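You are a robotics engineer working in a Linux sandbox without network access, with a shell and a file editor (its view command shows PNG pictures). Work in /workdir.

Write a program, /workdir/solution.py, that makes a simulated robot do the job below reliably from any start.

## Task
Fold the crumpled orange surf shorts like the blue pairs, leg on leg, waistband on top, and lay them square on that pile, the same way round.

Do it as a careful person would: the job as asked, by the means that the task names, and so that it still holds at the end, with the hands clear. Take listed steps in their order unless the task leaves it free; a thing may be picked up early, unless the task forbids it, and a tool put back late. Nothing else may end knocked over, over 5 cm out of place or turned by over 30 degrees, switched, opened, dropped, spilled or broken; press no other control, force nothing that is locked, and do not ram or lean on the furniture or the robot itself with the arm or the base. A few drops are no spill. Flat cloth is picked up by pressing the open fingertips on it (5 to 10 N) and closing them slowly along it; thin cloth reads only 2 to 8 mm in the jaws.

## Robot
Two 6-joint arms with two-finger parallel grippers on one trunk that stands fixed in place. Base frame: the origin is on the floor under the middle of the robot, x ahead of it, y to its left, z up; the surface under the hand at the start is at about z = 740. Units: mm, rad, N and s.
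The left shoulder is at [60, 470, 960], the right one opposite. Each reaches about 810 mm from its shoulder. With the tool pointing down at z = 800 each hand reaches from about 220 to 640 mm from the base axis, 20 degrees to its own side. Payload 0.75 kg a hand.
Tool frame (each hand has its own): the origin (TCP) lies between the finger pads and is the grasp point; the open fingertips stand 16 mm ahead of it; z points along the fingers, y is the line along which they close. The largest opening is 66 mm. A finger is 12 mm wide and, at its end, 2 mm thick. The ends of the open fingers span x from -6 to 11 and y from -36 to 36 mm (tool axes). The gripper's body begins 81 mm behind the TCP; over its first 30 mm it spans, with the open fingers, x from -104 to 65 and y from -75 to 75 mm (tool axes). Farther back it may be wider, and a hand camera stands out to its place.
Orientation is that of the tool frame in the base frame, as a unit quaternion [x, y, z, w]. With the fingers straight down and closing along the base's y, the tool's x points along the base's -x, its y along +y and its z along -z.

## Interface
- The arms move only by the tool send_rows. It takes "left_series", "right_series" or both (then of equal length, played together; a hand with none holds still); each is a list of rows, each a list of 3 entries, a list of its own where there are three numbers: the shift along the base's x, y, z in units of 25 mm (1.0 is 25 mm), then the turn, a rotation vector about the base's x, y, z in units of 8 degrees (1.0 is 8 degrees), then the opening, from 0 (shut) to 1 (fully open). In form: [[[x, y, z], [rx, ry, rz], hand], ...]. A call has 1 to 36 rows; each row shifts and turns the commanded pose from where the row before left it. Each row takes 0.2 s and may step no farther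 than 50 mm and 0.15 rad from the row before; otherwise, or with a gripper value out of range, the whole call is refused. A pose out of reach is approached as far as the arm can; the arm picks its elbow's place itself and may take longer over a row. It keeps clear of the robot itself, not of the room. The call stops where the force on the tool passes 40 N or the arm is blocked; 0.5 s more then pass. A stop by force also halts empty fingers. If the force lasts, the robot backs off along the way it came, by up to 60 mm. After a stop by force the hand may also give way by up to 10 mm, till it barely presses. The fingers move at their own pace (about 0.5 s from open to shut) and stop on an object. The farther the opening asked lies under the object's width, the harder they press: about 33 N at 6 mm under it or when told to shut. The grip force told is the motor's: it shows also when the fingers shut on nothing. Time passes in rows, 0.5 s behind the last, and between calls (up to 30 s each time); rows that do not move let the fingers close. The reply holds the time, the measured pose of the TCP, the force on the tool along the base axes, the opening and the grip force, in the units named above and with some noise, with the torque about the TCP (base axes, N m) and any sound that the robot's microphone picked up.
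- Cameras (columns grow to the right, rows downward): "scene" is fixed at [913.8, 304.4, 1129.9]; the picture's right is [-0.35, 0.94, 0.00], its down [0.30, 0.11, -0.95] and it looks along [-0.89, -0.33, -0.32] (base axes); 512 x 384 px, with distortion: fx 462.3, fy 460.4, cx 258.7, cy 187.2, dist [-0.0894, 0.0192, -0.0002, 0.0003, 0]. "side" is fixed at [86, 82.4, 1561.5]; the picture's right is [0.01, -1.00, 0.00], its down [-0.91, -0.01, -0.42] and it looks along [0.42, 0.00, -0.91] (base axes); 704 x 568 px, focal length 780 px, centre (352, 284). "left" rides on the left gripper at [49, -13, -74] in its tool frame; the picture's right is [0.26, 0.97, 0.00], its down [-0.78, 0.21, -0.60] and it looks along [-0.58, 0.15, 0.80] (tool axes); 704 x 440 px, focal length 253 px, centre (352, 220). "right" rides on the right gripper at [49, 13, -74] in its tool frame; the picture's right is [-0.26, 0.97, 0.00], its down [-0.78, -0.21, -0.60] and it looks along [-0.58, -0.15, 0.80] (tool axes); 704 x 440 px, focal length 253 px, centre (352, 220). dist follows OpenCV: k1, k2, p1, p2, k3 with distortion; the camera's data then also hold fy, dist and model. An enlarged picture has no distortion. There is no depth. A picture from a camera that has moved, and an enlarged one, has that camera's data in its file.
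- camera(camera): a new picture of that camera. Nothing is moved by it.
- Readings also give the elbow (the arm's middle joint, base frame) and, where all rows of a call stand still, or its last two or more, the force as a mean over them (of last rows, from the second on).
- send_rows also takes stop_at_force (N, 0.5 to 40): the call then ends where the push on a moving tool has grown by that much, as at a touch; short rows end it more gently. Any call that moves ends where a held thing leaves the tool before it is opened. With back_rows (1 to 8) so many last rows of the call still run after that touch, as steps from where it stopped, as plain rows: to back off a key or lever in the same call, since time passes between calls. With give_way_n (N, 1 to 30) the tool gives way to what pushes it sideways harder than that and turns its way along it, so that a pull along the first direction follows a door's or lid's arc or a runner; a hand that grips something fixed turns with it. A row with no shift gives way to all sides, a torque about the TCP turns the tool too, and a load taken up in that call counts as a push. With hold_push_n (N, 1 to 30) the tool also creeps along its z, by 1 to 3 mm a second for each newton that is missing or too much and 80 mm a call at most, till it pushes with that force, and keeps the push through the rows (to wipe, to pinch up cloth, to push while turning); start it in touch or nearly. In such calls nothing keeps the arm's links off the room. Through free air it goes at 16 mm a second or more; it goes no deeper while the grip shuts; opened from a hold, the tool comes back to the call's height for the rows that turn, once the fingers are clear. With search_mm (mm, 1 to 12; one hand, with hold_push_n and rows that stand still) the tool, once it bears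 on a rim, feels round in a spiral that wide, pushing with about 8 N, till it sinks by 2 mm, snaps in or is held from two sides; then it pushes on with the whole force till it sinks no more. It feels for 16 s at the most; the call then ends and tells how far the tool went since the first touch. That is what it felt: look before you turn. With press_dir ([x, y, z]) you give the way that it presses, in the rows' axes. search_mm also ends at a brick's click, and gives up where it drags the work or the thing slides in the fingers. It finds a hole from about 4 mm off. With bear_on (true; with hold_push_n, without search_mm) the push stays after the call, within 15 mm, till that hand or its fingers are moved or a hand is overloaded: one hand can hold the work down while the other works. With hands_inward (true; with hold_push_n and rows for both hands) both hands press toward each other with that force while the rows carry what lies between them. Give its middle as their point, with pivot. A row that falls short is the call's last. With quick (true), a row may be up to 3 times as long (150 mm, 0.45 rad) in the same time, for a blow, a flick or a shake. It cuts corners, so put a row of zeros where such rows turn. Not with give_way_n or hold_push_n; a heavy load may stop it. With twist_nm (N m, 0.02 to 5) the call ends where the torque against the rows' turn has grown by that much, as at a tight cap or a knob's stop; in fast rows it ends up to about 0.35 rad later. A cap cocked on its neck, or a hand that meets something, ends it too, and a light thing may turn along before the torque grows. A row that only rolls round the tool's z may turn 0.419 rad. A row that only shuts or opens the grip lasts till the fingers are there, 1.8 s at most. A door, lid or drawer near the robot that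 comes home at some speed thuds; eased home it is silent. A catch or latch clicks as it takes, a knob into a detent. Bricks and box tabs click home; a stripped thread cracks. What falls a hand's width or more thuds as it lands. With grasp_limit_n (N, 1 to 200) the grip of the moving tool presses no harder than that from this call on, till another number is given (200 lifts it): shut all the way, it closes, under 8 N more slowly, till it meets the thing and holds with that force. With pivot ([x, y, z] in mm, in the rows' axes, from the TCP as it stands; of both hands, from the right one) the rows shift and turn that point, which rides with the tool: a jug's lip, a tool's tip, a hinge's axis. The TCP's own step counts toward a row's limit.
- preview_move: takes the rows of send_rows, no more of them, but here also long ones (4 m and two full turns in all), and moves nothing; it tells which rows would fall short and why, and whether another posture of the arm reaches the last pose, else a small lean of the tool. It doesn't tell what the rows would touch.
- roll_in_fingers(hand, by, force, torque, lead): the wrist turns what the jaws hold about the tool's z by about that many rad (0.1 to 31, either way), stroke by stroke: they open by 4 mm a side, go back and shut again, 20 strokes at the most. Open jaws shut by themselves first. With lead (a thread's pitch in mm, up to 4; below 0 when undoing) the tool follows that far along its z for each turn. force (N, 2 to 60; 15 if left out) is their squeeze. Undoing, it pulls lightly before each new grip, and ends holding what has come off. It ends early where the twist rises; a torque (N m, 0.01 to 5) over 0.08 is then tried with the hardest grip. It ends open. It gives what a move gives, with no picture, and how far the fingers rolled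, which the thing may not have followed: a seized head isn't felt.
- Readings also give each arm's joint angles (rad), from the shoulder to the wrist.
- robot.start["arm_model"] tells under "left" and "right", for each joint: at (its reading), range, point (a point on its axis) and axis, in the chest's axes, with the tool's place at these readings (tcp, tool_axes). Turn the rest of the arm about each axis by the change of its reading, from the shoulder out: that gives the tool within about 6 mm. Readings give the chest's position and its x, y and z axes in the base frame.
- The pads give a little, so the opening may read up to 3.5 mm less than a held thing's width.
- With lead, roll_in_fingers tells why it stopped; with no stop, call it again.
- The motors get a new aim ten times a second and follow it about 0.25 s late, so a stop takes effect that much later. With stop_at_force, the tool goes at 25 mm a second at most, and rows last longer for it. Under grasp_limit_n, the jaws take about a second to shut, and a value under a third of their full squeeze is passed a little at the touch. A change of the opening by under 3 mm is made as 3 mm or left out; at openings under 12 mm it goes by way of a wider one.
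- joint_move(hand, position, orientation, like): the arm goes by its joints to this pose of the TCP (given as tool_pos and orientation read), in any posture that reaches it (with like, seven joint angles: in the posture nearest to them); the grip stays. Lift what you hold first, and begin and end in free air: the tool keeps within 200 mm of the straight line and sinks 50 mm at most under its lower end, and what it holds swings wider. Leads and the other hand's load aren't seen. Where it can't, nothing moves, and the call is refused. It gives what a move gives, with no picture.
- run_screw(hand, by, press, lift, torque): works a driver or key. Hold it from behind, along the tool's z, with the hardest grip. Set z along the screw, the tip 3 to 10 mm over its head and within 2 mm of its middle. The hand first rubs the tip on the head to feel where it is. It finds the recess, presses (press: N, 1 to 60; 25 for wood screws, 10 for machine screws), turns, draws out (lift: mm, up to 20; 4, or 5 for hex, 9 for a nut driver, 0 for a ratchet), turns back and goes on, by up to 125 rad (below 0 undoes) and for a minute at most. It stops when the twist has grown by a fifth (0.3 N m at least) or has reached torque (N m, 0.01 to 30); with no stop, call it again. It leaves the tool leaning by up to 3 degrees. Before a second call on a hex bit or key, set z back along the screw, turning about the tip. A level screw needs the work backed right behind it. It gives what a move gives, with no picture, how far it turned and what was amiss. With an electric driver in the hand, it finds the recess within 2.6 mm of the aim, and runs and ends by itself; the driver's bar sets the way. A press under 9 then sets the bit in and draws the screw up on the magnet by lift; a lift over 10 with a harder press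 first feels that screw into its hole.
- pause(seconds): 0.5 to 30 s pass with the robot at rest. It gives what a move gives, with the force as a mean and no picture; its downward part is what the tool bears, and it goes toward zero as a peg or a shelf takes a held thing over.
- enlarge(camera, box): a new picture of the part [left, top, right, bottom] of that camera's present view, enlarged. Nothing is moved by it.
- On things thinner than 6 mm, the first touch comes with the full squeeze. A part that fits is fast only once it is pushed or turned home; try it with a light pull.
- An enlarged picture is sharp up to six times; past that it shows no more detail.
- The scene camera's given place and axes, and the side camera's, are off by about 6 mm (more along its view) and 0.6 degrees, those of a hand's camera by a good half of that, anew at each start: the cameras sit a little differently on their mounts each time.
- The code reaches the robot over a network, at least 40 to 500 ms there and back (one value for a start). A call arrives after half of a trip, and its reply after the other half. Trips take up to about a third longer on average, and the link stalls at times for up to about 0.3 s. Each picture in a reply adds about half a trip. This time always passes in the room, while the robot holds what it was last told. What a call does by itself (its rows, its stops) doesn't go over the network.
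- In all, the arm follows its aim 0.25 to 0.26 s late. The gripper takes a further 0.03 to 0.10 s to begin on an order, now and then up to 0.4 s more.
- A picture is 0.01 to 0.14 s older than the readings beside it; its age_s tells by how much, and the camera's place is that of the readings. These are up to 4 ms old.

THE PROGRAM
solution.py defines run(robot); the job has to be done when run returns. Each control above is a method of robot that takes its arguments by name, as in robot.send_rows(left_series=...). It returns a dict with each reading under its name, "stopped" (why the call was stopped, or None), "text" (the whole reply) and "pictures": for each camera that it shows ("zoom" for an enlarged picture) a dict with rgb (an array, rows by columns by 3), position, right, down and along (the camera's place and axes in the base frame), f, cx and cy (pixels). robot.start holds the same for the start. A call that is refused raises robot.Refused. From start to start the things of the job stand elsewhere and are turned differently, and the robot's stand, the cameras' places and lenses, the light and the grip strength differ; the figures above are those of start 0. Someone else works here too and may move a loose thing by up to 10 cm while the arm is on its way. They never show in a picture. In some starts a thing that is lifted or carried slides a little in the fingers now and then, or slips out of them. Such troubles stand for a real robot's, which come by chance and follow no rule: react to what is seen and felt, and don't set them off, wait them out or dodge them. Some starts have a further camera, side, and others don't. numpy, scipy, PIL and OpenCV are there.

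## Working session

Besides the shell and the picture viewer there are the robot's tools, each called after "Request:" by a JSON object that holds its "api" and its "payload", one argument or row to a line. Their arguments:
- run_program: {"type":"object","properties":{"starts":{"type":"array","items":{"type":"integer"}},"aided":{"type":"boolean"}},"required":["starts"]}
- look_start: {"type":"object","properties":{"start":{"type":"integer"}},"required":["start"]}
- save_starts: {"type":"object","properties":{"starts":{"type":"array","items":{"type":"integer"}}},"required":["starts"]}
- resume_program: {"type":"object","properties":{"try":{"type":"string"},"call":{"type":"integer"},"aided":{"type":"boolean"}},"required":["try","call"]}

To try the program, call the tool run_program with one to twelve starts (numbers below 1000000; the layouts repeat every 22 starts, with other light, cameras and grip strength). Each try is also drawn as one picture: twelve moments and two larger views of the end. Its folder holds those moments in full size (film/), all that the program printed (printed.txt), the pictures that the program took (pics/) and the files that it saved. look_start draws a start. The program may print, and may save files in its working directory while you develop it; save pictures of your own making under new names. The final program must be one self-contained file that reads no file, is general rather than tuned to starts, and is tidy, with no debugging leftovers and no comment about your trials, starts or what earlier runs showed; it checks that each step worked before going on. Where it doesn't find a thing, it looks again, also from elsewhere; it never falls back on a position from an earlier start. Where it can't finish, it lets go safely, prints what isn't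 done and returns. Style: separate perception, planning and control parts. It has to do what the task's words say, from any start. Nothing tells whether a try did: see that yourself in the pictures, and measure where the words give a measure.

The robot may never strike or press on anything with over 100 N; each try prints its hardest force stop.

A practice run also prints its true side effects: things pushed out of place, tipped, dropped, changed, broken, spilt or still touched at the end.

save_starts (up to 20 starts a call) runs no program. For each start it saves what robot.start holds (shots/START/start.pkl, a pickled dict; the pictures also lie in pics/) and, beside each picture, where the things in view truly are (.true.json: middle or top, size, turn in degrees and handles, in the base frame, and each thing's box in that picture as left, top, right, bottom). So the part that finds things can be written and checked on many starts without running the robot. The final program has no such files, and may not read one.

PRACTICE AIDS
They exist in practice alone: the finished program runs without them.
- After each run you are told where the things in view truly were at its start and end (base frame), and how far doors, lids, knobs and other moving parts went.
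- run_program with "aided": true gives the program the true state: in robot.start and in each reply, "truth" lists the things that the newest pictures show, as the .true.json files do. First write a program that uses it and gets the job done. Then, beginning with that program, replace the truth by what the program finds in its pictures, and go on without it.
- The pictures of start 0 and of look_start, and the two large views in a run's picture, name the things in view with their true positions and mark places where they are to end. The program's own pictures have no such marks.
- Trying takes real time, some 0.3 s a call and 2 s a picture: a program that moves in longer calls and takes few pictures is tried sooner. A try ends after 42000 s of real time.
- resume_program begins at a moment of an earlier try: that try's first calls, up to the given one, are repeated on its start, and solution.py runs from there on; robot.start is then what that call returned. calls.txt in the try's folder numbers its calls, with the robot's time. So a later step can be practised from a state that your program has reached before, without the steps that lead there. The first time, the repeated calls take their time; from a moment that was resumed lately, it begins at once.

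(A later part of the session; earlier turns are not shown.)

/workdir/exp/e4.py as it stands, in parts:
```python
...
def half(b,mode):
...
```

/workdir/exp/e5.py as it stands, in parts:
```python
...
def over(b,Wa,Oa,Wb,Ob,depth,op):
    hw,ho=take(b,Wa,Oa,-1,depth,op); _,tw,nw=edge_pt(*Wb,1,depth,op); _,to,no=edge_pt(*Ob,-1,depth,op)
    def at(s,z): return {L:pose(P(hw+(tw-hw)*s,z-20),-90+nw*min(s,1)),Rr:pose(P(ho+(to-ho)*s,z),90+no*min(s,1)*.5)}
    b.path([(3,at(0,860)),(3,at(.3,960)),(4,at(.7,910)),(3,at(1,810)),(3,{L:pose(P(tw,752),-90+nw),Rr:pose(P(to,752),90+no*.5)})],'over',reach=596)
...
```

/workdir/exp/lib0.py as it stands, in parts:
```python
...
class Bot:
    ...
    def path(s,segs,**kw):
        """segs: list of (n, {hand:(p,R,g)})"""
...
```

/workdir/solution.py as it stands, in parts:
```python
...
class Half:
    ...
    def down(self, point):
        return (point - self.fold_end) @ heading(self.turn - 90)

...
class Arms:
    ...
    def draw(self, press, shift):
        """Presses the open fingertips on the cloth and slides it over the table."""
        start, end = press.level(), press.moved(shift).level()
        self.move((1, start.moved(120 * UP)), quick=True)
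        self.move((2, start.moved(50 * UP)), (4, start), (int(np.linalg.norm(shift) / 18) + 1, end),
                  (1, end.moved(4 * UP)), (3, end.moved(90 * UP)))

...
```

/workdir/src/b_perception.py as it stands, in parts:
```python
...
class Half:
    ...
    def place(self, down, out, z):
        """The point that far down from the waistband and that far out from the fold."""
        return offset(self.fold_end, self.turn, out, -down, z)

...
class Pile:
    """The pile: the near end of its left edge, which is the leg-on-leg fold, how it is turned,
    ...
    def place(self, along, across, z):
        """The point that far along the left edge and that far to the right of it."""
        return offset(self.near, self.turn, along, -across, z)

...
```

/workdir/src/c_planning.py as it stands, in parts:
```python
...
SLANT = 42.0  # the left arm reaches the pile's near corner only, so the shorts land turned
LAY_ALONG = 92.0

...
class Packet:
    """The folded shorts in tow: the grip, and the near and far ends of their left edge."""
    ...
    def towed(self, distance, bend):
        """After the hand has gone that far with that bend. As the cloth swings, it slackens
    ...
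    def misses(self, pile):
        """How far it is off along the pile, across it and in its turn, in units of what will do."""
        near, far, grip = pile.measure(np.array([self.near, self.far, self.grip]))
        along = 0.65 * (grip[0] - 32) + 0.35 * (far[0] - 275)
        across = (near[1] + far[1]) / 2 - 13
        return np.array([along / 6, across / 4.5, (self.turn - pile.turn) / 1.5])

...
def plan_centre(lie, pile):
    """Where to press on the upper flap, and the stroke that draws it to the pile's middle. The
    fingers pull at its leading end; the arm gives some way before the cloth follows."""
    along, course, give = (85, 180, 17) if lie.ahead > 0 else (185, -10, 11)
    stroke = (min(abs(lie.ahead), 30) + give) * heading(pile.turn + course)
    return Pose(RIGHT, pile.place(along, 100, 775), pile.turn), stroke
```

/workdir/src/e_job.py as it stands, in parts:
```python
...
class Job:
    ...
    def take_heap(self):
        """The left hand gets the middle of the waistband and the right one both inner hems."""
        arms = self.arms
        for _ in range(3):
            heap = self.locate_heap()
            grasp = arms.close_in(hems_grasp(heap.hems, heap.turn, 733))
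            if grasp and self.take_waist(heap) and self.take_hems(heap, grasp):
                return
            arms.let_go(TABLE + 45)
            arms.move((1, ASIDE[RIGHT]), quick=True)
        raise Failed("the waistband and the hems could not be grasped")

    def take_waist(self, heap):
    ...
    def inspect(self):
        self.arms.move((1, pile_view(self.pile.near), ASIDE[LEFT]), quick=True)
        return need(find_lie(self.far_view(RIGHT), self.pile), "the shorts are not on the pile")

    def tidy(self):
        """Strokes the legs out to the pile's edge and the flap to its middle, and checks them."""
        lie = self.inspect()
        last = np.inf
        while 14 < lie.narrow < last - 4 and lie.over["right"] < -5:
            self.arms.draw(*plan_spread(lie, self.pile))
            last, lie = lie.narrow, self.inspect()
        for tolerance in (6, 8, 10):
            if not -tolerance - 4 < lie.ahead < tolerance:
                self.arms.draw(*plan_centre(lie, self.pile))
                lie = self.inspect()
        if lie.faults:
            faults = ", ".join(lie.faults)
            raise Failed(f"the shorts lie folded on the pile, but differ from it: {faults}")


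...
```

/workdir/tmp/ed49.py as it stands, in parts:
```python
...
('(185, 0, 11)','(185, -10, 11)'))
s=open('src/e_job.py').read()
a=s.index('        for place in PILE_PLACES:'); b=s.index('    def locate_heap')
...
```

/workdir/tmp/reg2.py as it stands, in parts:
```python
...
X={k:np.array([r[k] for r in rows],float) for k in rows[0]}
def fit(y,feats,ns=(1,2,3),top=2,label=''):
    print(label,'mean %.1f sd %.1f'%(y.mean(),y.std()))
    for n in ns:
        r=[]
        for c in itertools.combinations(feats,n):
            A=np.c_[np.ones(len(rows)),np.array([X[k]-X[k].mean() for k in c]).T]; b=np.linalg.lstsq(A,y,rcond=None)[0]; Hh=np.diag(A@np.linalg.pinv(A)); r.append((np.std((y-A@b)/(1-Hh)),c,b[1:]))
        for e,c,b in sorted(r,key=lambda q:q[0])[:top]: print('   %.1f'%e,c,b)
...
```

```bash
cd /workdir && for r in 044 047 049; do echo == $r; python ms.py $r; done; diff -r tmp/src_047 tmp/src_049
```

```text
== 044
200  2    9   -6   -3    0 K   6   6
201  3   -9   11    1   -7 K  33  -2
202  4   -8   -1   -8  -13 K  11  12 ->   -9   -1   -7  -13 K  12  11
203  5  -10    7   -0   -7 K  21  -0
204  6  -10    7   -3   -6 K  25   3
205  7  -20   10   -3   -2 K  29   3
206  8  -12    8   -4  -10 K  24   4
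207  9  -13   15   -7    1 K  25   6
208 10   -5   -8   -4  -21 K   7   3 ->   -5   -9   -4  -10 K   7   4 ->   -5   -8   -4   -8 K   7   4
209 11    4   -5    4   -4 K  13  -5
210 12    2   -3   -2   -4 K  10   2
211 13   -8  -17    3  -28 K  16  -4 ->   -4  -16    2  -22 K  17  -3 ->   -3  -16    2  -20 K  18  -3
== 047
212 14    3    3   -3    3 K  21   3
213 15  -17    8   -4   -8 K  37   4 ->   -3   -5   -5   -8 K  27   4
214 16   11   -7   -3   -2 K   3   4 ->    9    0   -3   -1 K   6   5
215 17   14   -4    5    1 K  11  -6 ->   14   -4    4    1 K   9  -5 ->   13   -5    5    0 K  10  -6
216 18  -16    5   10  -25 K  27 -12 ->  -15    8    9  -16 K  29 -11 ->  -13    5    7  -17 K  28  -8 ->   -7   -3    6  -16 K  20  -7
217 19   -1   13   -5    9 K  15   4
218 20   -3    9   -2  -15 K   3   2 ->   -3   10   -2  -11 K   4   2 ->   -1    6   -4  -10 K   2   3
219 21   -3    6   -5   -2 K  19   4
220  0    8   -9    8   -3 K   9 -10 ->    6   -5   14   -5 K  17 -16
221  1  -11    2   -0    4 K  24   0
229  9    9   -0   -2   -0 K  14   2
233 13    3  -10    2  -24 K  11  -3 ->    2   -9    2  -20 K  13  -2
== 049
242  0   12  -10  325 -164 K  -0 -152 ->   12  -12    6  -18 K  17  -7 ->   11  -12    6  -15 K  18  -8 ->    8   -8    5  -15 K  21  -6
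245  3   19  -39  365 -209 K -11 -153 ->   17  -16   -9   -6 K  -7  11 ->   16  -12   -9   -5 K  -6   8 ->   15   -9   -7   -6 K  -2   7
248  6   48  -69  312 -148 K -40 -134 ->   -5    1   -4  -10 K  12   5
251  9   14  -21  365 -202 K  -4 -153 ->   -1    4   -4   -8 K  13   3
255 13   31  -43  358 -166 K -13 -146 ->    4  -12    3  -26 K   9  -3 ->    4  -11    1  -17 K   9  -2 ->    5  -12    2  -16 K  10  -3
259 17    3  -13  374 -202 K   7 -157 ->   20   -4    6  -18 K   5  -8 ->   18   -4    5   -4 K   4  -7 ->   17   -6    5   -5 K   5  -5
260 18   55  -54  337 -166 K -28 -137 ->    6   -1   -4  -20 K  13   4 ->    5    1   -4  -13 K  16   3 ->    9   -4   -6  -11 K  15   6
261 19   29  -32  380 -220 K -18 -148 ->   15    7   -3   -2 K  13   3
262 20   26  -19  370 -214 K -11 -152 ->    7   -1   -1   -5 K  -1   3
263 21   26  -23  405 -230 K -15 -150 ->    4   11    1    3 K   5   6
277 13   16  -20  351 -190 K  12 -154 ->   22  -14    6  -16 K  18  -2 ->   16   -9    8  -14 K  22  -2 ->   15  -12    8  -14 K  21  -1 ->   11   -5   10  -14 K  23  -2
279 15   10   -4  363 -195 K   0 -155 ->  -20   -7    1  -22 K  20  -1 ->  -22   -7   -0  -21 K  23  -0 ->  -13  -22   -2  -21 K  16   2
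diff -r tmp/src_047/b_perception.py tmp/src_049/b_perception.py
309c309
<         """The pile that fits these three corners best."""
---
>         """The pile that fits these three corners best; None if they are not of its shape."""
314c314,317
<         return cls(at_height((seen - shape @ axes_at(turn)).mean(axis=0), PILE_NEAR.z), turn, hip)
---
>         origins = seen - shape @ axes_at(turn)
>         origin = at_height(origins.mean(axis=0), PILE_NEAR.z)
>         fits = all(flat_distance(origin, other) < 25 for other in origins)
>         return cls(origin, turn, hip) if fits else None
diff -r tmp/src_047/c_planning.py tmp/src_049/c_planning.py
267,268c267,270
<     """Both legs just inside the side seam, which runs through about that point."""
<     edge = edge + (HIP_AT - half.down(edge - [HIP_INSET, 0, 0])) * heading(half.turn - 76)
---
>     """Both legs just inside the side seam, which runs through about that point. Where the
>     waistband slants up from the fold they are taken lower, or the shorts would fold narrower."""
>     down = HIP_AT - 0.7 * np.clip(half.down(half.band_end), -18, 12)
>     edge = edge + (down - half.down(edge - [HIP_INSET, 0, 0])) * heading(half.turn - 76)
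411c413
<     along, course, give = (85, 180, 17) if lie.ahead > 0 else (185, 0, 11)
---
>     along, course, give = (85, 180, 17) if lie.ahead > 0 else (185, -10, 11)
diff -r tmp/src_047/e_job.py tmp/src_049/e_job.py
36,49c36,59
<         for place in PILE_PLACES:
<             arms.move((1, pile_view(place)), quick=True)
<             rough = find_pile(arms.look(RIGHT), place + [139, -158, 0])
<             if rough is not None:
<                 break
<         near, far, hip = need(rough, "the blue pile was not found")
<         self.pile = pile = Pile.through(self.pile_corner(PILE_NEAR, near),
<                                         self.pile_corner(PILE_FAR, far),
<                                         self.pile_corner(PILE_HIP, hip, yaw=-90))
<         arms.table_edge = pile.near[0] - 42
<         for poses in ([pile_view(pile.near)], [watch_pose(pile), ASIDE[RIGHT]]):
<             arms.move((1, *poses), quick=True)
<             self.camera_turn[poses[0].hand] = need(camera_turn(arms.look(poses[0].hand), pile),
<                                                    "the blue pile was lost from view")
---
>         for place in 2 * PILE_PLACES:
>             arms.move((1, TABLE_VIEWS[0], pile_view(place)), quick=True)
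>             self.pile = pile = self.locate_pile(place)
>             if pile is None:
>                 continue
>             arms.table_edge = pile.near[0] - 42
>             for poses in ([pile_view(pile.near)], [watch_pose(pile), ASIDE[RIGHT]]):
>                 arms.move((1, *poses), quick=True)
>                 self.camera_turn[poses[0].hand] = camera_turn(arms.look(poses[0].hand), pile)
>             if all(turn is not None for turn in self.camera_turn.values()):
>                 return
>         raise Failed("the blue pile was not found")
> 
>     def locate_pile(self, place):
>         """Roughly from high up, and then corner by corner."""
>         corners = find_pile(self.arms.look(RIGHT), place + [139, -158, 0])
>         if corners is None:
>             return None
>         for i, (mark, yaw) in enumerate(((PILE_NEAR, 0), (PILE_FAR, 0), (PILE_HIP, -90))):
>             for height in (130, 55):
>                 corners[i] = self.arms.home_in(RIGHT, mark, corners[i], 0, height, yaw)
>                 if corners[i] is None:
>                     return None
>         return Pile.through(*corners)
54,59d63
<     def pile_corner(self, mark, guess, yaw=0, heights=(130, 55)):
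<         for height in heights:
<             guess = need(self.arms.home_in(RIGHT, mark, guess, 0, height, yaw),
<                          "a corner of the blue pile was not found")
<         return guess
< 
153c157,158
<         self.pile = pile.moved(self.pile_corner(PILE_HIP, pile.hip, -90, [55]) - pile.hip)
---
>         hip = need(arms.home_in(RIGHT, PILE_HIP, pile.hip, 0, 55, -90), "the blue pile was lost")
>         self.pile = pile.moved(hip - pile.hip)
248c253
<             if abs(lie.ahead) > tolerance:
---
>             if not -tolerance - 4 < lie.ahead < tolerance:
256a262
>     """Does the job; where it cannot, the hands let go and what is not done is printed."""
```

```bash
cd /workdir && cat tmp/reg2.py; cat exp/v1.py; cat exp/dbg2.py; cat pk.py; ls runs | tail -50
```

```text
import re,glob,sys,numpy as np, itertools
np.set_printoptions(suppress=True,precision=2,linewidth=220)
SET={'040':(256,277),'041':(254,278),'042':(253,278),'043':(252,277),'049':(252,277)}
rows=[];names=[]
for d in sorted(glob.glob('runs/04[01239]_start*')):
    s=open(d+'/printed.txt').read(); h=re.findall(r'half t\d+ turn (\S+) x (\S+) gap (\S+) W (\S+) (\S+) O (\S+) (\S+) side (\S+) \| err N (\S+) (\S+) W (\S+) (\S+) O (\S+) (\S+) , (\S+) (\S+) dW (\S+)',s)
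    o=re.search(r'over (\S+) (\S+) (\S+) (\S+) hems (\S+) true (\S+) (\S+) (\S+) (\S+) \S+ \| O (\S+) (\S+), O (\S+) (\S+), W (\S+) (\S+), W (\S+) (\S+), N (\S+) (\S+)',s)
    G=np.array(re.findall(r'g (-?\d+) (-?\d+) K (-?\d+) (-?\d+) t(-?\d+) N (-?\d+) (-?\d+)',s),float)
    e=np.array(re.search(r'err (\S+) (\S+), (\S+) (\S+), (\S+) (-?\d+)',s).groups(),float)
    if not(h and o) or d.endswith('041_start57'): continue
    h=np.array(h[-1],float); o=np.array(o.groups(),float); g=G[-1]; F,H=SET[d[5:8]]; t=g[4]
    if d[5:8]=='049': H-=0.7*np.clip(h[3],-18,12)
    span=float(re.search(r'span (\d+)',s)[1]); roll=float(re.findall(r'roll (\S+);',s)[-1]); lean=float(re.findall(r'pinch lean (\S+)',s)[-1])
    rows.append(dict(F=F,H=H,turn=h[0],x=h[1],gap=h[2],Wd=h[3],Wo=h[4],D=np.hypot(h[5],h[6]),side=h[7],span=span,roll=roll,lean=lean,
      eNy=h[9],eWy=h[11],eNx=h[8],eO=h[5]-max(h[12],h[14]),dW=h[16],ehy=e[5],ehx=e[4],eny=e[1],
      width=(o[2]+o[3]+o[7]+o[8])/2,pwidth=o[2]+o[3],length=(o[5]+o[6]+o[0]+o[1])/2,tlen=o[5]+o[6],plen=o[0]+o[1],
      NK=o[17]-g[2],Wg=(o[13]+o[15])/2-g[0],tipg=(o[0]+o[5])/2+g[0],hems=o[4]-(g[0]-30),skew=g[0]-g[2]-3.7*t,NK0=np.hypot(*(G[0,5:7]-G[0,2:4])),t0=G[0,4],K0=G[0,2],g=g[0],K=g[2],N=g[5],t=t,near=(o[0]+o[5])/2,far=(o[1]+o[6])/2)); names.append(d[5:])
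X={k:np.array([r[k] for r in rows],float) for k in rows[0]}
def fit(y,feats,ns=(1,2,3),top=2,label=''):
    print(label,'mean %.1f sd %.1f'%(y.mean(),y.std()))
    for n in ns:
        r=[]
        for c in itertools.combinations(feats,n):
            A=np.c_[np.ones(len(rows)),np.array([X[k]-X[k].mean() for k in c]).T]; b=np.linalg.lstsq(A,y,rcond=None)[0]; Hh=np.diag(A@np.linalg.pinv(A)); r.append((np.std((y-A@b)/(1-Hh)),c,b[1:]))
        for e,c,b in sorted(r,key=lambda q:q[0])[:top]: print('   %.1f'%e,c,b)
if __name__=='__main__':
    obs=['turn','x','gap','Wd','Wo','D','side','span','roll','lean']; hid=['eNy','eWy','eNx','eO','dW','ehy','ehx','eny']
    dH=X['H']-277; dF=X['F']-252
    for n,y in (('width',X['width']-1.4*(dH-dF)),('length',X['length']-0.6*dH-0.4*dF),('NK',X['NK']-dF),('Wg',X['Wg']-dH),('tipg',X['tipg'])):
        fit(y,obs,(1,2),2,n); fit(y,obs+hid,(1,2,3),1,'  with hidden')
    print(len(rows),{k:(round(X[k].mean(),1),round(X[k].std(),1)) for k in obs+hid})

def variant_values(k):
    return {}
def EXTRA(G):
    def wide(j, half):
        if DBG.get('wide', 0) < 1:
            DBG['wide'] = DBG.get('wide', 0) + 1; m = half.fold_end + [130, -230, 0]; a = j.arms
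            a.move((1, Pose(RIGHT, np.array([m[0] - 230, m[1] - 40, 1200]), 15).pointing_at(m + [-140, 0, 0])), quick=True); a.picture(RIGHT)
    hook(Job, 'locate_half', before=wide)
    hook(Arms, 'levelled', lambda r, *a: P_('roll %.1f' % np.degrees(r.pose.axes[2, 1])))


import json, os, traceback
np.set_printoptions(suppress=True, precision=0, linewidth=200)
DBG = {}
I = lambda v: 'None' if v is None else ' '.join('%.0f' % x for x in np.ravel(v))
P_ = lambda *a: print(*a, end='; ')
class SPY:
    def __init__(s, robot):
        s.r = robot; s.start = robot.start; s.Refused = robot.Refused; s.f = open('log.jsonl', 'w'); s.tr = s.blue = s.pending = None; s.n = 0; s.arms = None; DBG['spy'] = s; s.log('start', robot.start)
    def log(s, tag, r):
        for t in r.get('truth', []):
            if t['name'].startswith('orange'): s.tr = t
            if 'blue' in t['name'] and t['centre'][2] > 758:
                if s.blue and flat_distance(s.blue['centre'], t['centre']) + abs(s.blue['yaw'] - t['yaw']) > 3: P_('PILE MOVED', s.n, I(np.subtract(t['centre'], s.blue['centre'])[:2]))
                s.blue = t
        d = {k: v for k, v in r.items() if k not in ('pictures', 'text', 'arm_model')}; d['tag'] = tag; d['call'] = s.n; s.n += 1
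        if s.arms: d['aim'] = {h: [*p.tip, p.yaw, p.out, p.across, p.opening] for h, p in s.arms.aim.items()}
        s.f.write(json.dumps(d, default=lambda o: o.tolist()) + '\n'); s.f.flush(); return r
    def flush(s):
        if s.pending: r, s.pending = s.pending, None; s.log('move', r)
    def send_rows(s, **k):
        s.flush(); r = s.r.send_rows(**k); odd = [f'{a[:24]} {str(b)[:60]}' for a, b in r.items() if a.startswith('stopped in') or 'out of reach' in a]
        if odd: P_(f'!{s.n} t={r["time"]}', *odd)
        s.pending = r; return r
    def camera(s, camera): s.flush(); return s.log('cam ' + camera, s.r.camera(camera=camera))
def hook(owner, name, after=None, before=None):
    old = owner[name] if isinstance(owner, dict) else getattr(owner, name)
    def new(*a, **k):
        if before: before(*a, **k)
        r = old(*a, **k)
        if after: after(r, *a, **k)
        return r
    owner.__setitem__(name, new) if isinstance(owner, dict) else setattr(owner, name, new)
def true_pile():
    b = DBG['spy'].blue
    if not b: return DBG['job'].pile
    c = np.array(b['centre'], float); t = b['yaw'] + 90; n = c - 139 * heading(t) + 158.5 * heading(t + 90); return Pile(n, t, n + 280 * heading(t - 90))
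def GRIP(tag):
    a = DBG['job'].arms; P_(tag, *['%.1f/%.0f' % (a.opening(h), a.reading[h + '_grip_force']) for h in HANDS if a.opening(h) < 30])
def on_survey(r, j):
    p = true_pile(); P_('pile', I(p.near[:2]), 'err', ', '.join(I((getattr(j.pile, n) - getattr(p, n))[:2]) for n in ('near', 'far', 'hip')))
def on_half(h, *a):
    if not isinstance(h, Half): return
    t = DBG['spy'].tr; m = lambda p: I(((np.array(p) - h.fold_end) @ axes_at(h.turn).T)[::-1] * [-1, 1])
    print('\n half t%.0f turn %.0f x %.0f gap %.0f' % (DBG['job'].arms.reading['time'], h.turn, h.fold_end[0], h.fold_end[1] - DBG['job'].pile.near[1]), 'W', m(h.band_end), 'O', m(h.hem_end), 'side %.0f' % h.side, end=' ')
    if t: c = np.array(t['own_corners']); P_('| err N', I((h.fold_end - t['neck'])[:2]), 'W', I((h.band_end - c[2:].mean(0))[:2]), 'O', m(c[0]), ',', m(c[1]), 'dW %.0f' % flat_distance(c[2], c[3]), 'top %.0f' % t['top_z'])
def on_plan(path, packet, pile):
    P_('g', I(pile.measure(packet.grip)), 'K', I(pile.measure(packet.near)), 't%.0f' % (packet.turn - pile.turn), 'N', I(pile.measure(DBG.get('N', packet.far))), 'L%d' % (4 * len(path)), *(['MISS'] if DBG.get('miss') else [])); DBG['miss'] = 0
def on_check(r, view, pile):
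    t = DBG['spy'].tr; print('\n over', None if r is None else I(list(r.over.values())) + ' hems %.0f' % r.hems, end=' ')
    if t:
        p = true_pile(); m = p.measure(np.array(t['corners'] + t['own_corners'] + [t['neck']])); true = [-m[:, 0].min(), m[:, 0].max() - 278, -m[:, 1].min(), m[:, 1].max() - 317]
        P_('true', I(true), 'OK' if all(-25 <= x <= 15 for x in true) else 'off', '|', ', '.join(n + ' ' + I(q) for n, q in zip(['O', 'O', 'W', 'W', 'N'], m[4:])), 'top %.0f' % t['top_z'], 't', DBG['job'].arms.reading['time'])
def at_hang(*a):
    pass
real_run = run
def run(robot):
    spy = SPY(robot); G = globals(); k = variant(spy); values = variant_values(k); G.update(values); P_('variant', k, *values.values())
    def made(r, j, robot): DBG['job'] = j; spy.arms = j.arms
    if not G.get('HOOKED'):
        G['HOOKED'] = True
        hook(Job, '__init__', lambda r, j, robot: (DBG.update(job=j), setattr(DBG['spy'], 'arms', j.arms))); hook(Arms, '_play', lambda *a, **k: DBG['spy'].flush())
        hook(Job, 'survey', on_survey); hook(Job, 'locate_half', on_half); hook(G, 'plan_tow', on_plan); hook(G, 'find_lie', on_check)
        hook(G, 'packet_corner', lambda r, *a: DBG.update(miss=1) if r is None else DBG.update(N=r)); hook(Arms, 'draw', lambda r, a, p, s: P_('draw', I(s[:2]))); hook(Arms, 'let_go', before=lambda *a: GRIP('LET GO'))
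        hook(Job, 'take_waist', lambda r, *a: GRIP('waist %s' % r)); hook(Arms, 'pinch', lambda r, a, *g: GRIP('pinch lean %.0f' % np.hypot(g[-1].pose.out, g[-1].pose.across)))
        hook(Job, 'take_across', lambda r, *a: GRIP('span %.0f' % r)); hook(Job, 'lay_on_pile', lambda *a: (GRIP('laid'), print()))
        hook(G, 'plan_wipe', lambda r, h, p: P_('wipe z', I(r[1].tip[2])))
        EXTRA(G)
    DBG.pop('end', None); DBG.pop('wide', None)
    try: real_run(spy)
    except Exception: print(traceback.format_exc()[-600:])
"""pk.py RUN cols starts: the views from over the pile after the lay, rectified"""
import sys
from tools import *
ims=[];labs=[]
for s in sys.argv[3:]:
    s,*sel=s.split(':'); R=f'runs/{sys.argv[1]}_start{s}'
    F=[f for f in sorted(glob.glob(R+'/pics/*right.png')) if json.load(open(f[:-4]+'.json'))['position'][2]>1150 and int(f[-13:-10])>25]
    for f in ([F[int(i)] for i in sel[0].split(',')] if sel else F):
        ims.append(rect(load(f),785,(210,650),(-640,-130),1.3)); labs.append(s+' '+f[-13:-10])
mont(ims,'tmp/a2.png',int(sys.argv[2]),ims[0].shape[1],labs)
043_start109
043_start123
043_start88
043_start89
043_start90
043_start91
043_start95
043_start97
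043_start99
044_start200
044_start201
044_start202
044_start203
044_start204
044_start205
044_start206
044_start207
044_start208
044_start209
044_start210
044_start211
045_start207
046_start207
047_start212
047_start213
047_start214
047_start215
047_start216
047_start217
047_start218
047_start219
047_start220
047_start221
047_start229
047_start233
048_start233
049_start242
049_start245
049_start248
049_start251
049_start255
049_start259
049_start260
049_start261
049_start262
049_start263
049_start277
049_start279
050_start261
051_start261
```

```bash
cd /workdir && cat > tmp/reg3.py <<'E'
import sys; sys.path.insert(0,'tmp')
from reg2 import *
for n,r in zip(names,rows): print('%-14s g %3.0f K %3.0f N %3.0f t %2.0f | near %4.0f far %4.0f len %4.0f wid %4.0f Wd %3.0f H %3.0f'%(n,r['g'],r['K'],r['N'],r['t'],r['near'],r['far'],r['length'],r['width'],r['Wd'],r['H']))
for y in ('near','far'):
    fit(X[y],['g','K','N','t','H','Wd','span'],(1,2,3),2,y)
fit((X['far']-X['near'])/2,['g','K','N','t','H','Wd','span'],(1,2,3),2,'ahead')
E
python tmp/reg3.py; for s in 245 259 261 277 279; do echo == $s; cat runs/049_start$s/printed.txt | tail -12 | cut -c1-900; done
```

```text
040_start23    g  34 K  26 N 304 t -0 | near  -16 far   15 len   -2 wid  -14 Wd  -6 H 277
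040_start25    g  30 K  17 N 293 t -0 | near   -9 far    6 len   -3 wid  -28 Wd   3 H 277
040_start29    g  29 K  29 N 296 t -2 | near   -2 far   11 len   10 wid   -5 Wd   9 H 277
040_start31    g  28 K  23 N 289 t -0 | near    4 far    6 len   10 wid  -10 Wd  -2 H 277
040_start33    g  35 K  27 N 302 t -2 | near  -14 far   10 len   -4 wid   -6 Wd   7 H 277
040_start35    g  45 K  29 N 308 t -5 | near  -14 far   26 len   12 wid  -23 Wd -15 H 277
040_start36    g  40 K  17 N 275 t -1 | near  -10 far   -4 len  -14 wid  -27 Wd -10 H 277
040_start37    g  18 K  19 N 259 t  1 | near   10 far  -20 len  -10 wid  -12 Wd   7 H 277
040_start41    g  36 K  23 N 302 t -1 | near  -15 far   19 len    4 wid  -32 Wd  -2 H 277
040_start43    g  29 K   9 N 305 t -3 | near    6 far   11 len   18 wid  -10 Wd   3 H 277
040_start50    g  43 K  26 N 285 t -3 | near  -20 far    8 len  -12 wid  -28 Wd  -3 H 277
040_start52    g  30 K  28 N 293 t -1 | near   -8 far   14 len    6 wid  -10 Wd  10 H 277
041_start35    g  36 K  25 N 277 t -2 | near   -4 far   -5 len   -9 wid  -38 Wd  -8 H 278
041_start41    g  11 K  -5 N 278 t  2 | near   10 far    4 len   14 wid   -6 Wd   7 H 278
041_start44    g   5 K -25 N 227 t  4 | near   23 far  -43 len  -20 wid  -22 Wd  -5 H 278
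041_start46    g  32 K  36 N 299 t -5 | near    2 far   14 len   17 wid   -6 Wd  -2 H 278
041_start48    g   1 K -20 N 229 t  5 | near   23 far  -26 len   -4 wid   10 Wd  16 H 278
041_start50    g  -5 K -41 N 216 t  5 | near   38 far  -42 len   -4 wid  -28 Wd  -4 H 278
041_start60    g  15 K -10 N 264 t  2 | near    9 far  -18 len  -10 wid  -25 Wd   1 H 278
041_start61    g  27 K  19 N 283 t -1 | near    8 far    1 len    8 wid  -10 Wd  -8 H 278
041_start64    g  19 K   3 N 277 t  1 | near    1 far   -2 len   -0 wid  -24 Wd   0 H 278
042_start66    g  25 K  11 N 275 t  0 | near    0 far  -10 len  -10 wid  -24 Wd  -9 H 278
042_start70    g  23 K  14 N 268 t  1 | near    2 far    2 len    3 wid   -8 Wd   9 H 278
042_start71    g  30 K  27 N 275 t -0 | near    1 far    2 len    4 wid   -2 Wd   4 H 278
042_start72    g  30 K  21 N 270 t  1 | near  -16 far    4 len  -11 wid  -24 Wd  -1 H 278
042_start74    g  30 K  35 N 281 t -0 | near   -4 far    8 len    4 wid    4 Wd   6 H 278
042_start76    g  25 K  12 N 263 t  1 | near    0 far   -8 len   -8 wid  -17 Wd   1 H 278
042_start78    g  20 K   3 N 278 t  1 | near   15 far   -4 len   10 wid   -6 Wd  -3 H 278
042_start79    g  35 K  10 N 257 t  0 | near    5 far  -22 len  -18 wid  -24 Wd  -9 H 278
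042_start82    g  25 K   7 N 270 t  1 | near   -2 far   -8 len  -10 wid  -11 Wd  -5 H 278
042_start84    g  34 K  21 N 257 t  0 | near  -12 far  -15 len  -26 wid  -38 Wd -11 H 278
042_start85    g  22 K  17 N 290 t  0 | near    4 far   14 len   18 wid  -20 Wd   2 H 278
042_start87    g  32 K   2 N 267 t -0 | near    5 far   -6 len   -2 wid  -26 Wd -11 H 278
043_start102   g  24 K  12 N 279 t  1 | near    2 far    1 len    4 wid   -3 Wd  -4 H 277
043_start103   g  40 K  26 N 278 t -0 | near  -21 far    4 len  -17 wid  -14 Wd   8 H 277
043_start106   g  26 K  20 N 275 t  1 | near   -2 far   -2 len   -4 wid  -12 Wd  -1 H 277
043_start109   g  34 K  14 N 289 t -1 | near    0 far    8 len    8 wid  -26 Wd   2 H 277
043_start123   g  38 K  16 N 265 t  1 | near   -8 far  -14 len  -22 wid  -41 Wd -19 H 277
043_start88    g  20 K   1 N 261 t  2 | near    6 far  -13 len   -8 wid  -12 Wd  -3 H 277
043_start89    g  26 K  27 N 276 t  1 | near   -2 far    2 len    0 wid    2 Wd  -3 H 277
043_start90    g  20 K  19 N 286 t  1 | near   10 far    2 len   12 wid    3 Wd  -6 H 277
043_start91    g  27 K  24 N 276 t  1 | near   -5 far   14 len   10 wid   -6 Wd  -6 H 277
043_start95    g  38 K  36 N 279 t -0 | near  -10 far    8 len   -2 wid   -8 Wd   6 H 277
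043_start97    g  26 K  21 N 280 t  1 | near  -12 far    8 len   -3 wid  -16 Wd   1 H 277
043_start99    g  31 K  30 N 280 t  0 | near  -10 far    7 len   -3 wid   -7 Wd  -3 H 277
049_start242   g  18 K  17 N 272 t  2 | near   16 far  -10 len    6 wid  -12 Wd  -4 H 280
049_start245   g   7 K  -7 N 263 t  2 | near   21 far  -12 len   10 wid  -16 Wd  -6 H 281
049_start248   g  24 K  13 N 276 t  1 | near   -4 far    3 len   -1 wid  -17 Wd -12 H 285
049_start251   g  25 K  21 N 279 t  1 | near    2 far    5 len    7 wid  -16 Wd   1 H 276
049_start255   g  24 K   9 N 269 t  1 | near    6 far  -10 len   -4 wid  -24 Wd -16 H 288
049_start259   g   6 K   6 N 287 t  2 | near   22 far    0 len   22 wid  -14 Wd -12 H 285
049_start260   g  21 K  15 N 269 t  2 | near    4 far   -3 len    2 wid  -38 Wd  -4 H 280
049_start261   g  12 K  13 N 278 t  2 | near   20 far    4 len   24 wid  -16 Wd  -2 H 278
049_start262   g  19 K   5 N 272 t  1 | near   11 far   -4 len    8 wid  -20 Wd  -2 H 278
049_start263   g  26 K   4 N 271 t  1 | near    6 far    1 len    7 wid  -10 Wd  -1 H 278
049_start277   g  18 K  17 N 271 t  1 | near   24 far   -8 len   15 wid  -20 Wd -11 H 285
049_start279   g  45 K  29 N 259 t -1 | near  -18 far  -10 len  -28 wid  -27 Wd   9 H 271
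near mean 1.4 sd 12.5
   6.0 ('g',) [-1.05]
   8.7 ('K',) [-0.62]
   5.8 ('g', 'Wd') [-1.07 -0.26]
   5.8 ('g', 't') [-1.27 -1.52]
   5.6 ('g', 'N', 't') [-1.3  -0.17 -2.86]
   5.6 ('g', 't', 'Wd') [-1.28 -1.54 -0.26]
far mean -1.4 sd 13.2
   5.4 ('N',) [0.7]
   9.2 ('K',) [0.67]
   5.2 ('K', 'N') [0.17 0.6 ]
   5.3 ('N', 'Wd') [0.7  0.22]
   5.1 ('K', 'N', 'Wd') [0.15 0.61 0.2 ]
   5.2 ('K', 'N', 'span') [ 0.17  0.61 -0.2 ]
ahead mean -1.4 sd 11.5
   6.7 ('K',) [0.65]
   6.9 ('N',) [0.53]
   4.8 ('g', 'N') [0.56 0.35]
   5.5 ('K', 'N') [0.39 0.3 ]
   4.5 ('g', 'N', 'Wd') [0.58 0.34 0.25]
   4.5 ('g', 'N', 't') [0.76 0.45 2.08]
== 245
variant 0; pile 294 -204 err -1 4, -1 12, 8 -10; waist True 6.1/7; pinch lean 16 6.1/6 5.7/22; wipe z 762; draw 0 61; 
 half t119 turn -5 x 308 gap 385 W -6 181 O 457 291 side 476 | err N -10 8 W 2 11 O 462 262 , 470 265 dW 14 top 807; roll 1.7; pinch lean 2 3.8/12 8.0/22; span 191 3.8/12 6.8/19; laid 6.8/19; 
g 233 102 K 39 -24 t51 N 203 -226 L332; g 223 142 K 38 -5 t48 N 211 -196 L296; g 214 194 K 33 50 t49 N 204 -144 L256; g 214 240 K 34 107 t51 N 196 -96 L236; g 191 274 K 26 127 t46 N 209 -63 L184; g 141 276 K 13 105 t35 N 237 -50 L140; g 92 267 K 2 79 t23 N 258 -31 L92; g 44 247 K -4 49 t12 N 263 -9 L44; g 22 237 K -7 35 t7 N 260 2 L24; g 7 226 K -7 25 t2 N 263 13 L4; 
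 over 20 -13 -9 -1 hems 173 true 22 -10 -17 -6 off | O 134 311, O 150 305, W 268 199, W 253 194, N 262 24 top 817 t 186.9; draw 27 -4; 
 over 18 -8 -9 -1 hems 172 true 21 -10 -15 -6 off | O 134 311, O 150 305, W 268 199, W 258 198, N 266 23 top 814 t 195.0; draw 24 -3; 
 over 17 -5 -8 -1 hems 170 true 21 -10 -13 -6 off | O 134 311, O 150 305, W 268 199, W 260 199, N 267 23 top 814 t 203.1; LET GO; Not done: the shorts lie folded on the pile, but differ from it: near edge by 17 mm
== 259
variant 0; pile 294 -154 err 2 -3, 2 -6, -2 -9; waist True 5.1/32; pinch lean 22 5.1/32 6.5/12; wipe z 762; draw 0 63; 
 half t103 turn -5 x 303 gap 385 W -12 187 O 459 293 side 483 | err N -8 -0 W 9 7 O 458 273 , 447 274 dW 20 top 816; roll -2.9; pinch lean 14 6.2/5 8.6/18; span 196 3.5/32 8.4/17; laid 8.4/16; 
g 236 114 K 63 -1 t54 N 219 -216 L312; g 225 153 K 62 28 t52 N 226 -183 L268; g 219 197 K 60 70 t50 N 229 -132 L228; g 184 228 K 52 78 t41 N 254 -96 L180; g 134 231 K 38 57 t28 N 282 -74 L128; g 85 222 K 30 32 t17 N 299 -50 L80; g 42 211 K 22 12 t7 N 310 -23 L44; g 24 214 K 12 15 t5 N 300 -12 L24; g 6 209 K 6 10 t2 N 287 1 L8; 
 over 19 -4 6 -18 hems 172 true 25 4 -1 -14 off | O 140 303, O 140 300, W 282 185, W 252 184, N 275 14 top 813 t 158.3; draw -2 -26; 
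 over 18 -4 5 -4 hems 167 true 24 4 -1 -3 off | O 139 305, O 141 314, W 282 185, W 252 184, N 275 15 top 813 t 166.2; draw 21 -4; 
 over 17 -6 5 -5 hems 168 true 23 4 -2 -3 off | O 139 305, O 141 314, W 282 185, W 258 184, N 277 11 top 813 t 173.5; LET GO; Not done: the shorts lie folded on the pile, but differ from it: near edge by 17 mm
== 261
variant 0; pile 294 -154 err 3 8, 3 10, 6 -3; draw 2 -119; waist True 4.8/33; pinch lean 8 4.8/32 3.7/33; wipe z 762; draw 0 57; 
 half t119 turn -3 x 290 gap 387 W -2 183 O 466 297 side 482 | err N -4 6 W 4 8 O 452 264 , 477 252 dW 12 top 806; roll 0.8; pinch lean 14 8.5/30 8.5/33; span 189 7.1/25 6.5/27; laid 6.1/26; 
g 229 104 K 45 -24 t52 N 203 -225 L332; g 227 146 K 41 8 t52 N 201 -197 L296; g 230 195 K 50 63 t55 N 196 -145 L276; g 228 237 K 52 106 t56 N 193 -102 L248; g 196 266 K 40 117 t48 N 213 -73 L192; g 147 269 K 25 93 t35 N 240 -58 L140; g 97 261 K 17 67 t23 N 269 -42 L96; g 49 243 K 13 37 t11 N 282 -17 L44; g 27 230 K 13 24 t6 N 279 -5 L24; g 12 221 K 13 15 t2 N 278 4 L8; 
 over 19 8 -3 0 hems 194 true 22 -1 -8 -20 off | O 128 297, O 171 294, W 276 193, W 270 190, N 276 16 top 818 t 176.6; LET GO; Not done: the shorts lie folded on the pile, but differ from it: near edge by 19 mm, length by 26 mm
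== 277
variant 0; pile 344 -204 err 5 1, 5 -2, 0 -8; draw -21 -161; waist True 4.4/26; pinch lean 0 4.4/25 5.1/19; wipe z 762; 
 half t100 turn -6 x 359 gap 365 W -11 192 O 476 303 side 499 | err N -24 25 W 5 30 O 456 257 , 451 256 dW 27 top 801; roll -3.7; pinch lean 13 4.8/28 10.3/26; span 195 4.6/28 7.3/16; laid 6.8/16; 
g 238 106 K 68 -20 t50 N 229 -211 L312; g 211 136 K 55 -8 t45 N 240 -189 L268; g 202 186 K 50 43 t45 N 228 -136 L228; g 193 227 K 42 76 t42 N 229 -91 L176; g 147 243 K 33 66 t30 N 255 -61 L132; g 94 239 K 26 44 t19 N 274 -40 L80; g 48 225 K 19 21 t8 N 280 -14 L32; g 24 218 K 19 11 t3 N 272 -1 L12; g 18 216 K 17 9 t1 N 271 3 L4; 
 over 23 -13 6 -14 hems 190 true 24 -4 -10 -21 off | O 147 288, O 158 296, W 274 167, W 248 198, N 257 23 top 814 t 146.8; draw 28 -5; 
 over 18 -9 8 -12 hems 191 true 21 -3 -11 -21 off | O 147 288, O 158 296, W 275 167, W 261 198, N 260 18 top 814 t 153.2; draw 24 -4; 
 over 16 -12 8 -12 hems 192 true 21 -3 -11 -21 off | O 147 288, O 158 296, W 275 167, W 263 197, N 261 17 top 814 t 159.6; draw 25 -4; 
 over 13 -5 9 -12 hems 189 true 17 -1 -7 -21 off | O 147 288, O 158 296, W 277 167, W 268 194, N 264 14 top 815 t 166.1; The shorts lie folded on the pile.
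== 279
variant 0; pile 294 -254 err 6 -2, 6 -5, 1 -7; waist True 4.6/22; pinch lean 0 4.6/22 6.3/13; wipe z 762; draw 0 53; 
 half t88 turn -5 x 297 gap 386 W 9 184 O 476 303 side 482 | err N -17 20 W 0 11 O 472 281 , 476 260 dW 17 top 804; roll -3.6; pinch lean 4 7.3/13 8.8/23; span 200 3.4/24 6.7/17; laid 6.7/17; 
g 241 102 K 59 -12 t49 N 210 -186 L316; g 236 144 K 63 -1 t43 N 227 -154 L276; g 200 172 K 66 -9 t31 N 258 -123 L212; g 163 191 K 74 -14 t18 N 289 -82 L152; g 115 185 K 77 -36 t3 N 299 -47 L96; g 78 202 K 67 -23 t-2 N 293 -15 L56; g 58 222 K 44 -2 t-1 N 271 4 L24; g 45 236 K 29 13 t-1 N 259 18 L4; 
 over -20 -8 1 -23 hems 255 true -17 -11 -7 -25 off | O 218 292, O 230 277, W 254 211, W 255 199, N 265 33 top 821 t 137.2; draw -3 -31; 
 over -22 -8 -0 -22 hems 249 true -16 -11 -8 -19 OK | O 220 298, O 233 291, W 256 212, W 255 201, N 265 34 top 821 t 144.8; draw -24 -0; 
 over -12 -23 -2 -22 hems 248 true -5 -20 -7 -19 OK | O 220 298, O 233 291, W 256 212, W 237 200, N 257 41 top 826 t 150.9; LET GO; Not done: the shorts lie folded on the pile, but differ from it: length by -35 mm
```

```bash
cd /workdir && cat > tmp/tw.py <<'E'
import re,glob,sys,types,numpy as np
np.set_printoptions(suppress=True,precision=1,linewidth=220)
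S=types.ModuleType('S'); sys.modules['S']=S; exec(''.join(open(f).read() for f in sorted(glob.glob('tmp/src_049/[a-e]_*.py'))),S.__dict__)
P=S.Pile(np.array([0,0,0.]),0.,np.array([0,-280,0.]))
for d in sorted(glob.glob('runs/04[239]_start*')):
    s=open(d+'/printed.txt').read()
    G=np.array(re.findall(r'g (-?\d+) (-?\d+) K (-?\d+) (-?\d+) t(-?\d+) N (-?\d+) (-?\d+)',s),float)
    out=[]
    for g in G:
        p=S.Packet(P.place(g[0],g[1],0),P.place(g[2],g[3],0),P.place(g[5],g[6],0))
        t=p.turn
        if t>0: q=p.towed(np.radians(t)*S.SWING_RADIUS,70)
        else: q=p
        m=q.misses(P)*[6,4.5,1.5]
        out.append('t%2.0f %3.0f,%3.0f'%(t,m[0],m[1]))
    print(d[5:].ljust(13),'%2d'%(int(d.split('start')[1])%22),' | '.join(out))
E
python tmp/tw.py
```

```text
042_start66    0 t49  20,-111 | t40  24,-96 | t35  22,-60 | t32  13,-20 | t22  18, -5 | t10  16,-11 | t 1   9,-16 | t 0  -5, -5
042_start70    4 t51   9,-116 | t50   8,-84 | t52   5,-22 | t48   1, 11 | t35   2, 14 | t22   3,  5 | t10  -0, -3 | t 4  -7, -6 | t 1 -11, -5
042_start71    5 t52  -4,-119 | t54  -1,-71 | t57   2,-13 | t53   6, 17 | t39   9, 19 | t27   8, 14 | t14   6,  3 | t 5   2, -4 | t-0  -1, -5
042_start72    6 t50  -3,-132 | t51   3,-92 | t54   5,-34 | t52   7,  8 | t37   9, 11 | t25   7,  7 | t13   5,  1 | t 5  -1, -3 | t 1  -5, -4
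042_start74    8 t54  -5,-115 | t57  -1,-64 | t58   8, -4 | t50   9, 12 | t36  11,  9 | t23  13,  0 | t10  15, -8 | t 1  12,-12 | t-0   1, -5
042_start76   10 t49  13,-115 | t44  20,-89 | t37  25,-57 | t26  31,-44 | t11  34,-40 | t 4  24,-31 | t 6  -4, -5 | t 1 -12, -0
042_start78   12 t48  28,-122 | t37  33,-115 | t30  34,-91 | t26  28,-57 | t21  19,-25 | t12  13,-15 | t 6   2, -5 | t 2  -8, -0 | t 1  -9, -0
042_start79   13 t44  21,-121 | t36  32,-99 | t27  40,-70 | t13  55,-54 | t 0  58,-52 | t-2  27,-31 | t-0   5,-11 | t 0  -4, -1
042_start82   16 t47  25,-123 | t38  28,-111 | t33  28,-74 | t27  26,-33 | t12  30,-38 | t 9  16,-17 | t 3   5,-11 | t 1  -8, -2
042_start84   18 t49   7,-117 | t48  12,-89 | t48   3,-34 | t46   4,  9 | t33   7, 13 | t21   5, 10 | t10  -2, -0 | t 4  -6, -4 | t 0  -6, -4
042_start85   19 t53  -0,-109 | t55   4,-63 | t58   4,  7 | t51   3, 26 | t38   3, 20 | t25   3, 11 | t12   5,  2 | t 4   1, -4 | t 0  -2, -3
042_start87   21 t45  22,-109 | t34  41,-101 | t19  64,-83 | t 5  77,-67 | t-7  51,-59 | t-5  24,-32 | t-3   7,-13 | t-1  -3,  0
043_start102  14 t49  18,-124 | t44  22,-103 | t40  22,-61 | t35  17,-29 | t27  16, -8 | t15  17,-11 | t 4  16,-15 | t 4   1, -6 | t 1  -6, -2
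043_start103  15 t51   5,-112 | t50  17,-73 | t42  27,-48 | t27  38,-43 | t11  44,-44 | t-0  38,-43 | t 1  23,-17 | t-0   6, -1
043_start106  18 t51  13,-123 | t47  15,-95 | t47   9,-51 | t48   3,  5 | t40   5, 26 | t27   4, 18 | t15   3,  8 | t 6  -3, -1 | t 1  -6, -2
043_start109  21 t48  25,-105 | t37  35,-94 | t26  46,-76 | t15  50,-62 | t 7  35,-45 | t 7  17, -6 | t 1  11, -5 | t-1   6, -2
043_start123  13 t44  30,-101 | t33  40,-89 | t22  46,-63 | t 8  49,-48 | t 1  38,-33 | t 0  18,-15 | t 1  -2, -3
043_start88    0 t47  26,-121 | t39  31,-115 | t35  25,-76 | t35  12,-19 | t25  12, -8 | t13   8,-11 | t 7  -2, -7 | t 3 -13, -5 | t 2 -17, -4
043_start89    1 t50  16,-121 | t45  20,-99 | t41  21,-57 | t37  14,-13 | t24  19,-11 | t12  18,-13 | t 3  17,-18 | t 3  -1, -5 | t 1  -6, -3
043_start90    2 t50  20,-116 | t44  22,-92 | t39  21,-60 | t36  15,-22 | t26  17, -6 | t14  14,-11 | t 6  12,-10 | t 3  -1, -6 | t 1  -5, -3
043_start91    3 t53  -7,-109 | t56  -4,-68 | t59  -2, -8 | t60   6, 41 | t48   2, 44 | t34   4, 33 | t21   2, 23 | t11  -5, 13 | t 5  -6,  8 | t 1  -5,  4
043_start95    7 t54 -10,-111 | t56  -4,-66 | t56  12,-18 | t46  21, -3 | t31  26, -1 | t19  23, -7 | t 5  29,-16 | t-2  23,-16 | t-1  11, -4 | t-0   5,  1
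043_start97    9 t52  -3,-117 | t54   6,-78 | t55  10,-19 | t47  13,  7 | t34  13,  4 | t21  15, -4 | t 9  12, -8 | t 2   7,-10 | t 1  -4, -2
043_start99   11 t52   6,-120 | t52   9,-81 | t54  10,-20 | t46  12,  2 | t31  17, -0 | t19  19, -7 | t 7  18,-13 | t 0  12,-14 | t 0   0, -6
049_start242   0 t48  24,-104 | t39  24,-103 | t37  17,-58 | t37   5, -8 | t24   6,  0 | t14   2, -3 | t 6  -6, -5 | t 2 -14, -5
049_start245   3 t51  10,-128 | t48  13,-99 | t49   3,-41 | t51  -5, 17 | t46  -8, 44 | t35 -13, 39 | t23 -16, 30 | t12 -23, 17 | t 7 -27, 11 | t 3 -26,  8
049_start248   6 t51  10,-118 | t48  12,-92 | t48   4,-40 | t49   4, 11 | t35   1, 15 | t23   1,  8 | t11   1,  3 | t 5  -5, -1 | t 1  -7, -2
049_start251   9 t54  -8,-106 | t56   4,-63 | t57   8, -7 | t49  11,  9 | t35  10,  5 | t23   9,  1 | t11   8, -4 | t 4   2, -6 | t 1  -6, -4
049_start255  13 t47  25,-111 | t36  32,-102 | t31  31,-63 | t22  27,-45 | t18  13,-17 | t10   3, -3 | t 5  -5, -6 | t 1  -9, -3
049_start259  17 t54  10,-88 | t52   8,-51 | t50   7, -9 | t41   7, 11 | t28   8,  4 | t17   5, -4 | t 7   3,-11 | t 5  -8, -5 | t 2 -17, -5
049_start260  18 t50   9,-121 | t46  19,-96 | t42  18,-64 | t41   7,-12 | t30   5,  3 | t19   3,  3 | t 9  -6,  2 | t 4 -11,  3 | t 2 -14,  2
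049_start261  19 t52   5,-118 | t52   7,-83 | t55   1,-20 | t56  -3, 28 | t48  -7, 44 | t35  -9, 32 | t23  -9, 22 | t11 -11,  9 | t 6 -16,  3 | t 2 -17, -1
049_start262  20 t51  12,-104 | t49   9,-72 | t52   3,-10 | t47   0, 21 | t35  -2, 20 | t22  -1,  7 | t10  -1, -2 | t 5  -7, -5 | t 1 -11, -4
049_start263  21 t48  28,-108 | t38  30,-104 | t30  33,-80 | t25  29,-50 | t17  22,-28 | t 9  13,-16 | t 5  -3, -4 | t 2  -8, -4
049_start277  13 t50  19,-108 | t44  15,-88 | t45   3,-34 | t42   3, -2 | t30   5,  6 | t19  -1,  4 | t 8  -5, -3 | t 3 -12, -6 | t 1 -13, -6
049_start279  15 t49  11,-115 | t43  27,-94 | t31  38,-78 | t18  52,-60 | t 3  56,-54 | t-2  36,-32 | t-2  15,-12 | t-1   3,  2
```

```bash
cd /workdir && head -12 tmp/ed49.py && cat > tmp/ed52.py <<'E'
def sub(f,*pairs):
    s=open(f).read()
    for a,b in pairs:
        assert s.count(a)==1,(f,a,s.count(a)); s=s.replace(a,b)
    open(f,'w').write(s)
sub('src/c_planning.py',
("np.clip(half.down(half.band_end), -18, 12)","np.clip(half.down(half.band_end), -18, 3)"),
("LAY_ALONG = 92.0","LAY_ALONG = 104.0"),
("0.65 * (grip[0] - 32) + 0.35 * (far[0] - 275)","0.65 * (grip[0] - 37) + 0.35 * (far[0] - 280)"),
('''    """Where to press on the upper flap, and the stroke that draws it to the pile's middle. The
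    fingers pull at its leading end; the arm gives some way before the cloth follows."""
    along, course, give = (85, 180, 17) if lie.ahead > 0 else (185, -10, 11)
''','''    """Where to press on the upper flap, and the stroke that draws it to the pile's middle; None
    if both ends lie well. The arm gives some way before the cloth follows."""
    near, far = lie.over["near"], lie.over["far"]
    if lie.ahead > 4 and (far > 8 or near < -21):
        along, course, give = 85, 180, 17
    elif lie.ahead < -4 and (near > 12 or far < -18):
        along, course, give = 185, -10, 11
    else:
        return None
'''))
sub('src/e_job.py',
('''        for tolerance in (6, 8, 10):
            if not -tolerance - 4 < lie.ahead < tolerance:
                self.arms.draw(*plan_centre(lie, self.pile))
                lie = self.inspect()
''','''        for _ in range(3):
            stroke = plan_centre(lie, self.pile)
            if stroke is None:
                break
            self.arms.draw(*stroke)
            away, lie = lie.ahead < 0, self.inspect()
            if away:  # a second stroke that way would ruck the flap up
                break
'''))
E
python tmp/ed52.py && python mk3.py && python dry5.py 22 13 | tail -5; awk 'length>100' solution.py; cp -r src tmp/src_052
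```

```text
exec(open('tmp/ed44.py').read().split("sub('b_perception.py'")[0])
sub('b_perception.py',
('''        """The pile that fits these three corners best."""
''','''        """The pile that fits these three corners best; None if they are not of its shape."""
'''),
('''        return cls(at_height((seen - shape @ axes_at(turn)).mean(axis=0), PILE_NEAR.z), turn, hip)
''','''        origins = seen - shape @ axes_at(turn)
        origin = at_height(origins.mean(axis=0), PILE_NEAR.z)
        fits = all(flat_distance(origin, other) < 25 for other in origins)
        return cls(origin, turn, hip) if fits else None
'''))
sub('c_planning.py',
cpu 11.3

== start 13
Not done: the shorts lie folded on the pile, but differ from it: near edge by 17 mm, far edge by -33 mm, left edge by 19 mm
cpu 13.5
```

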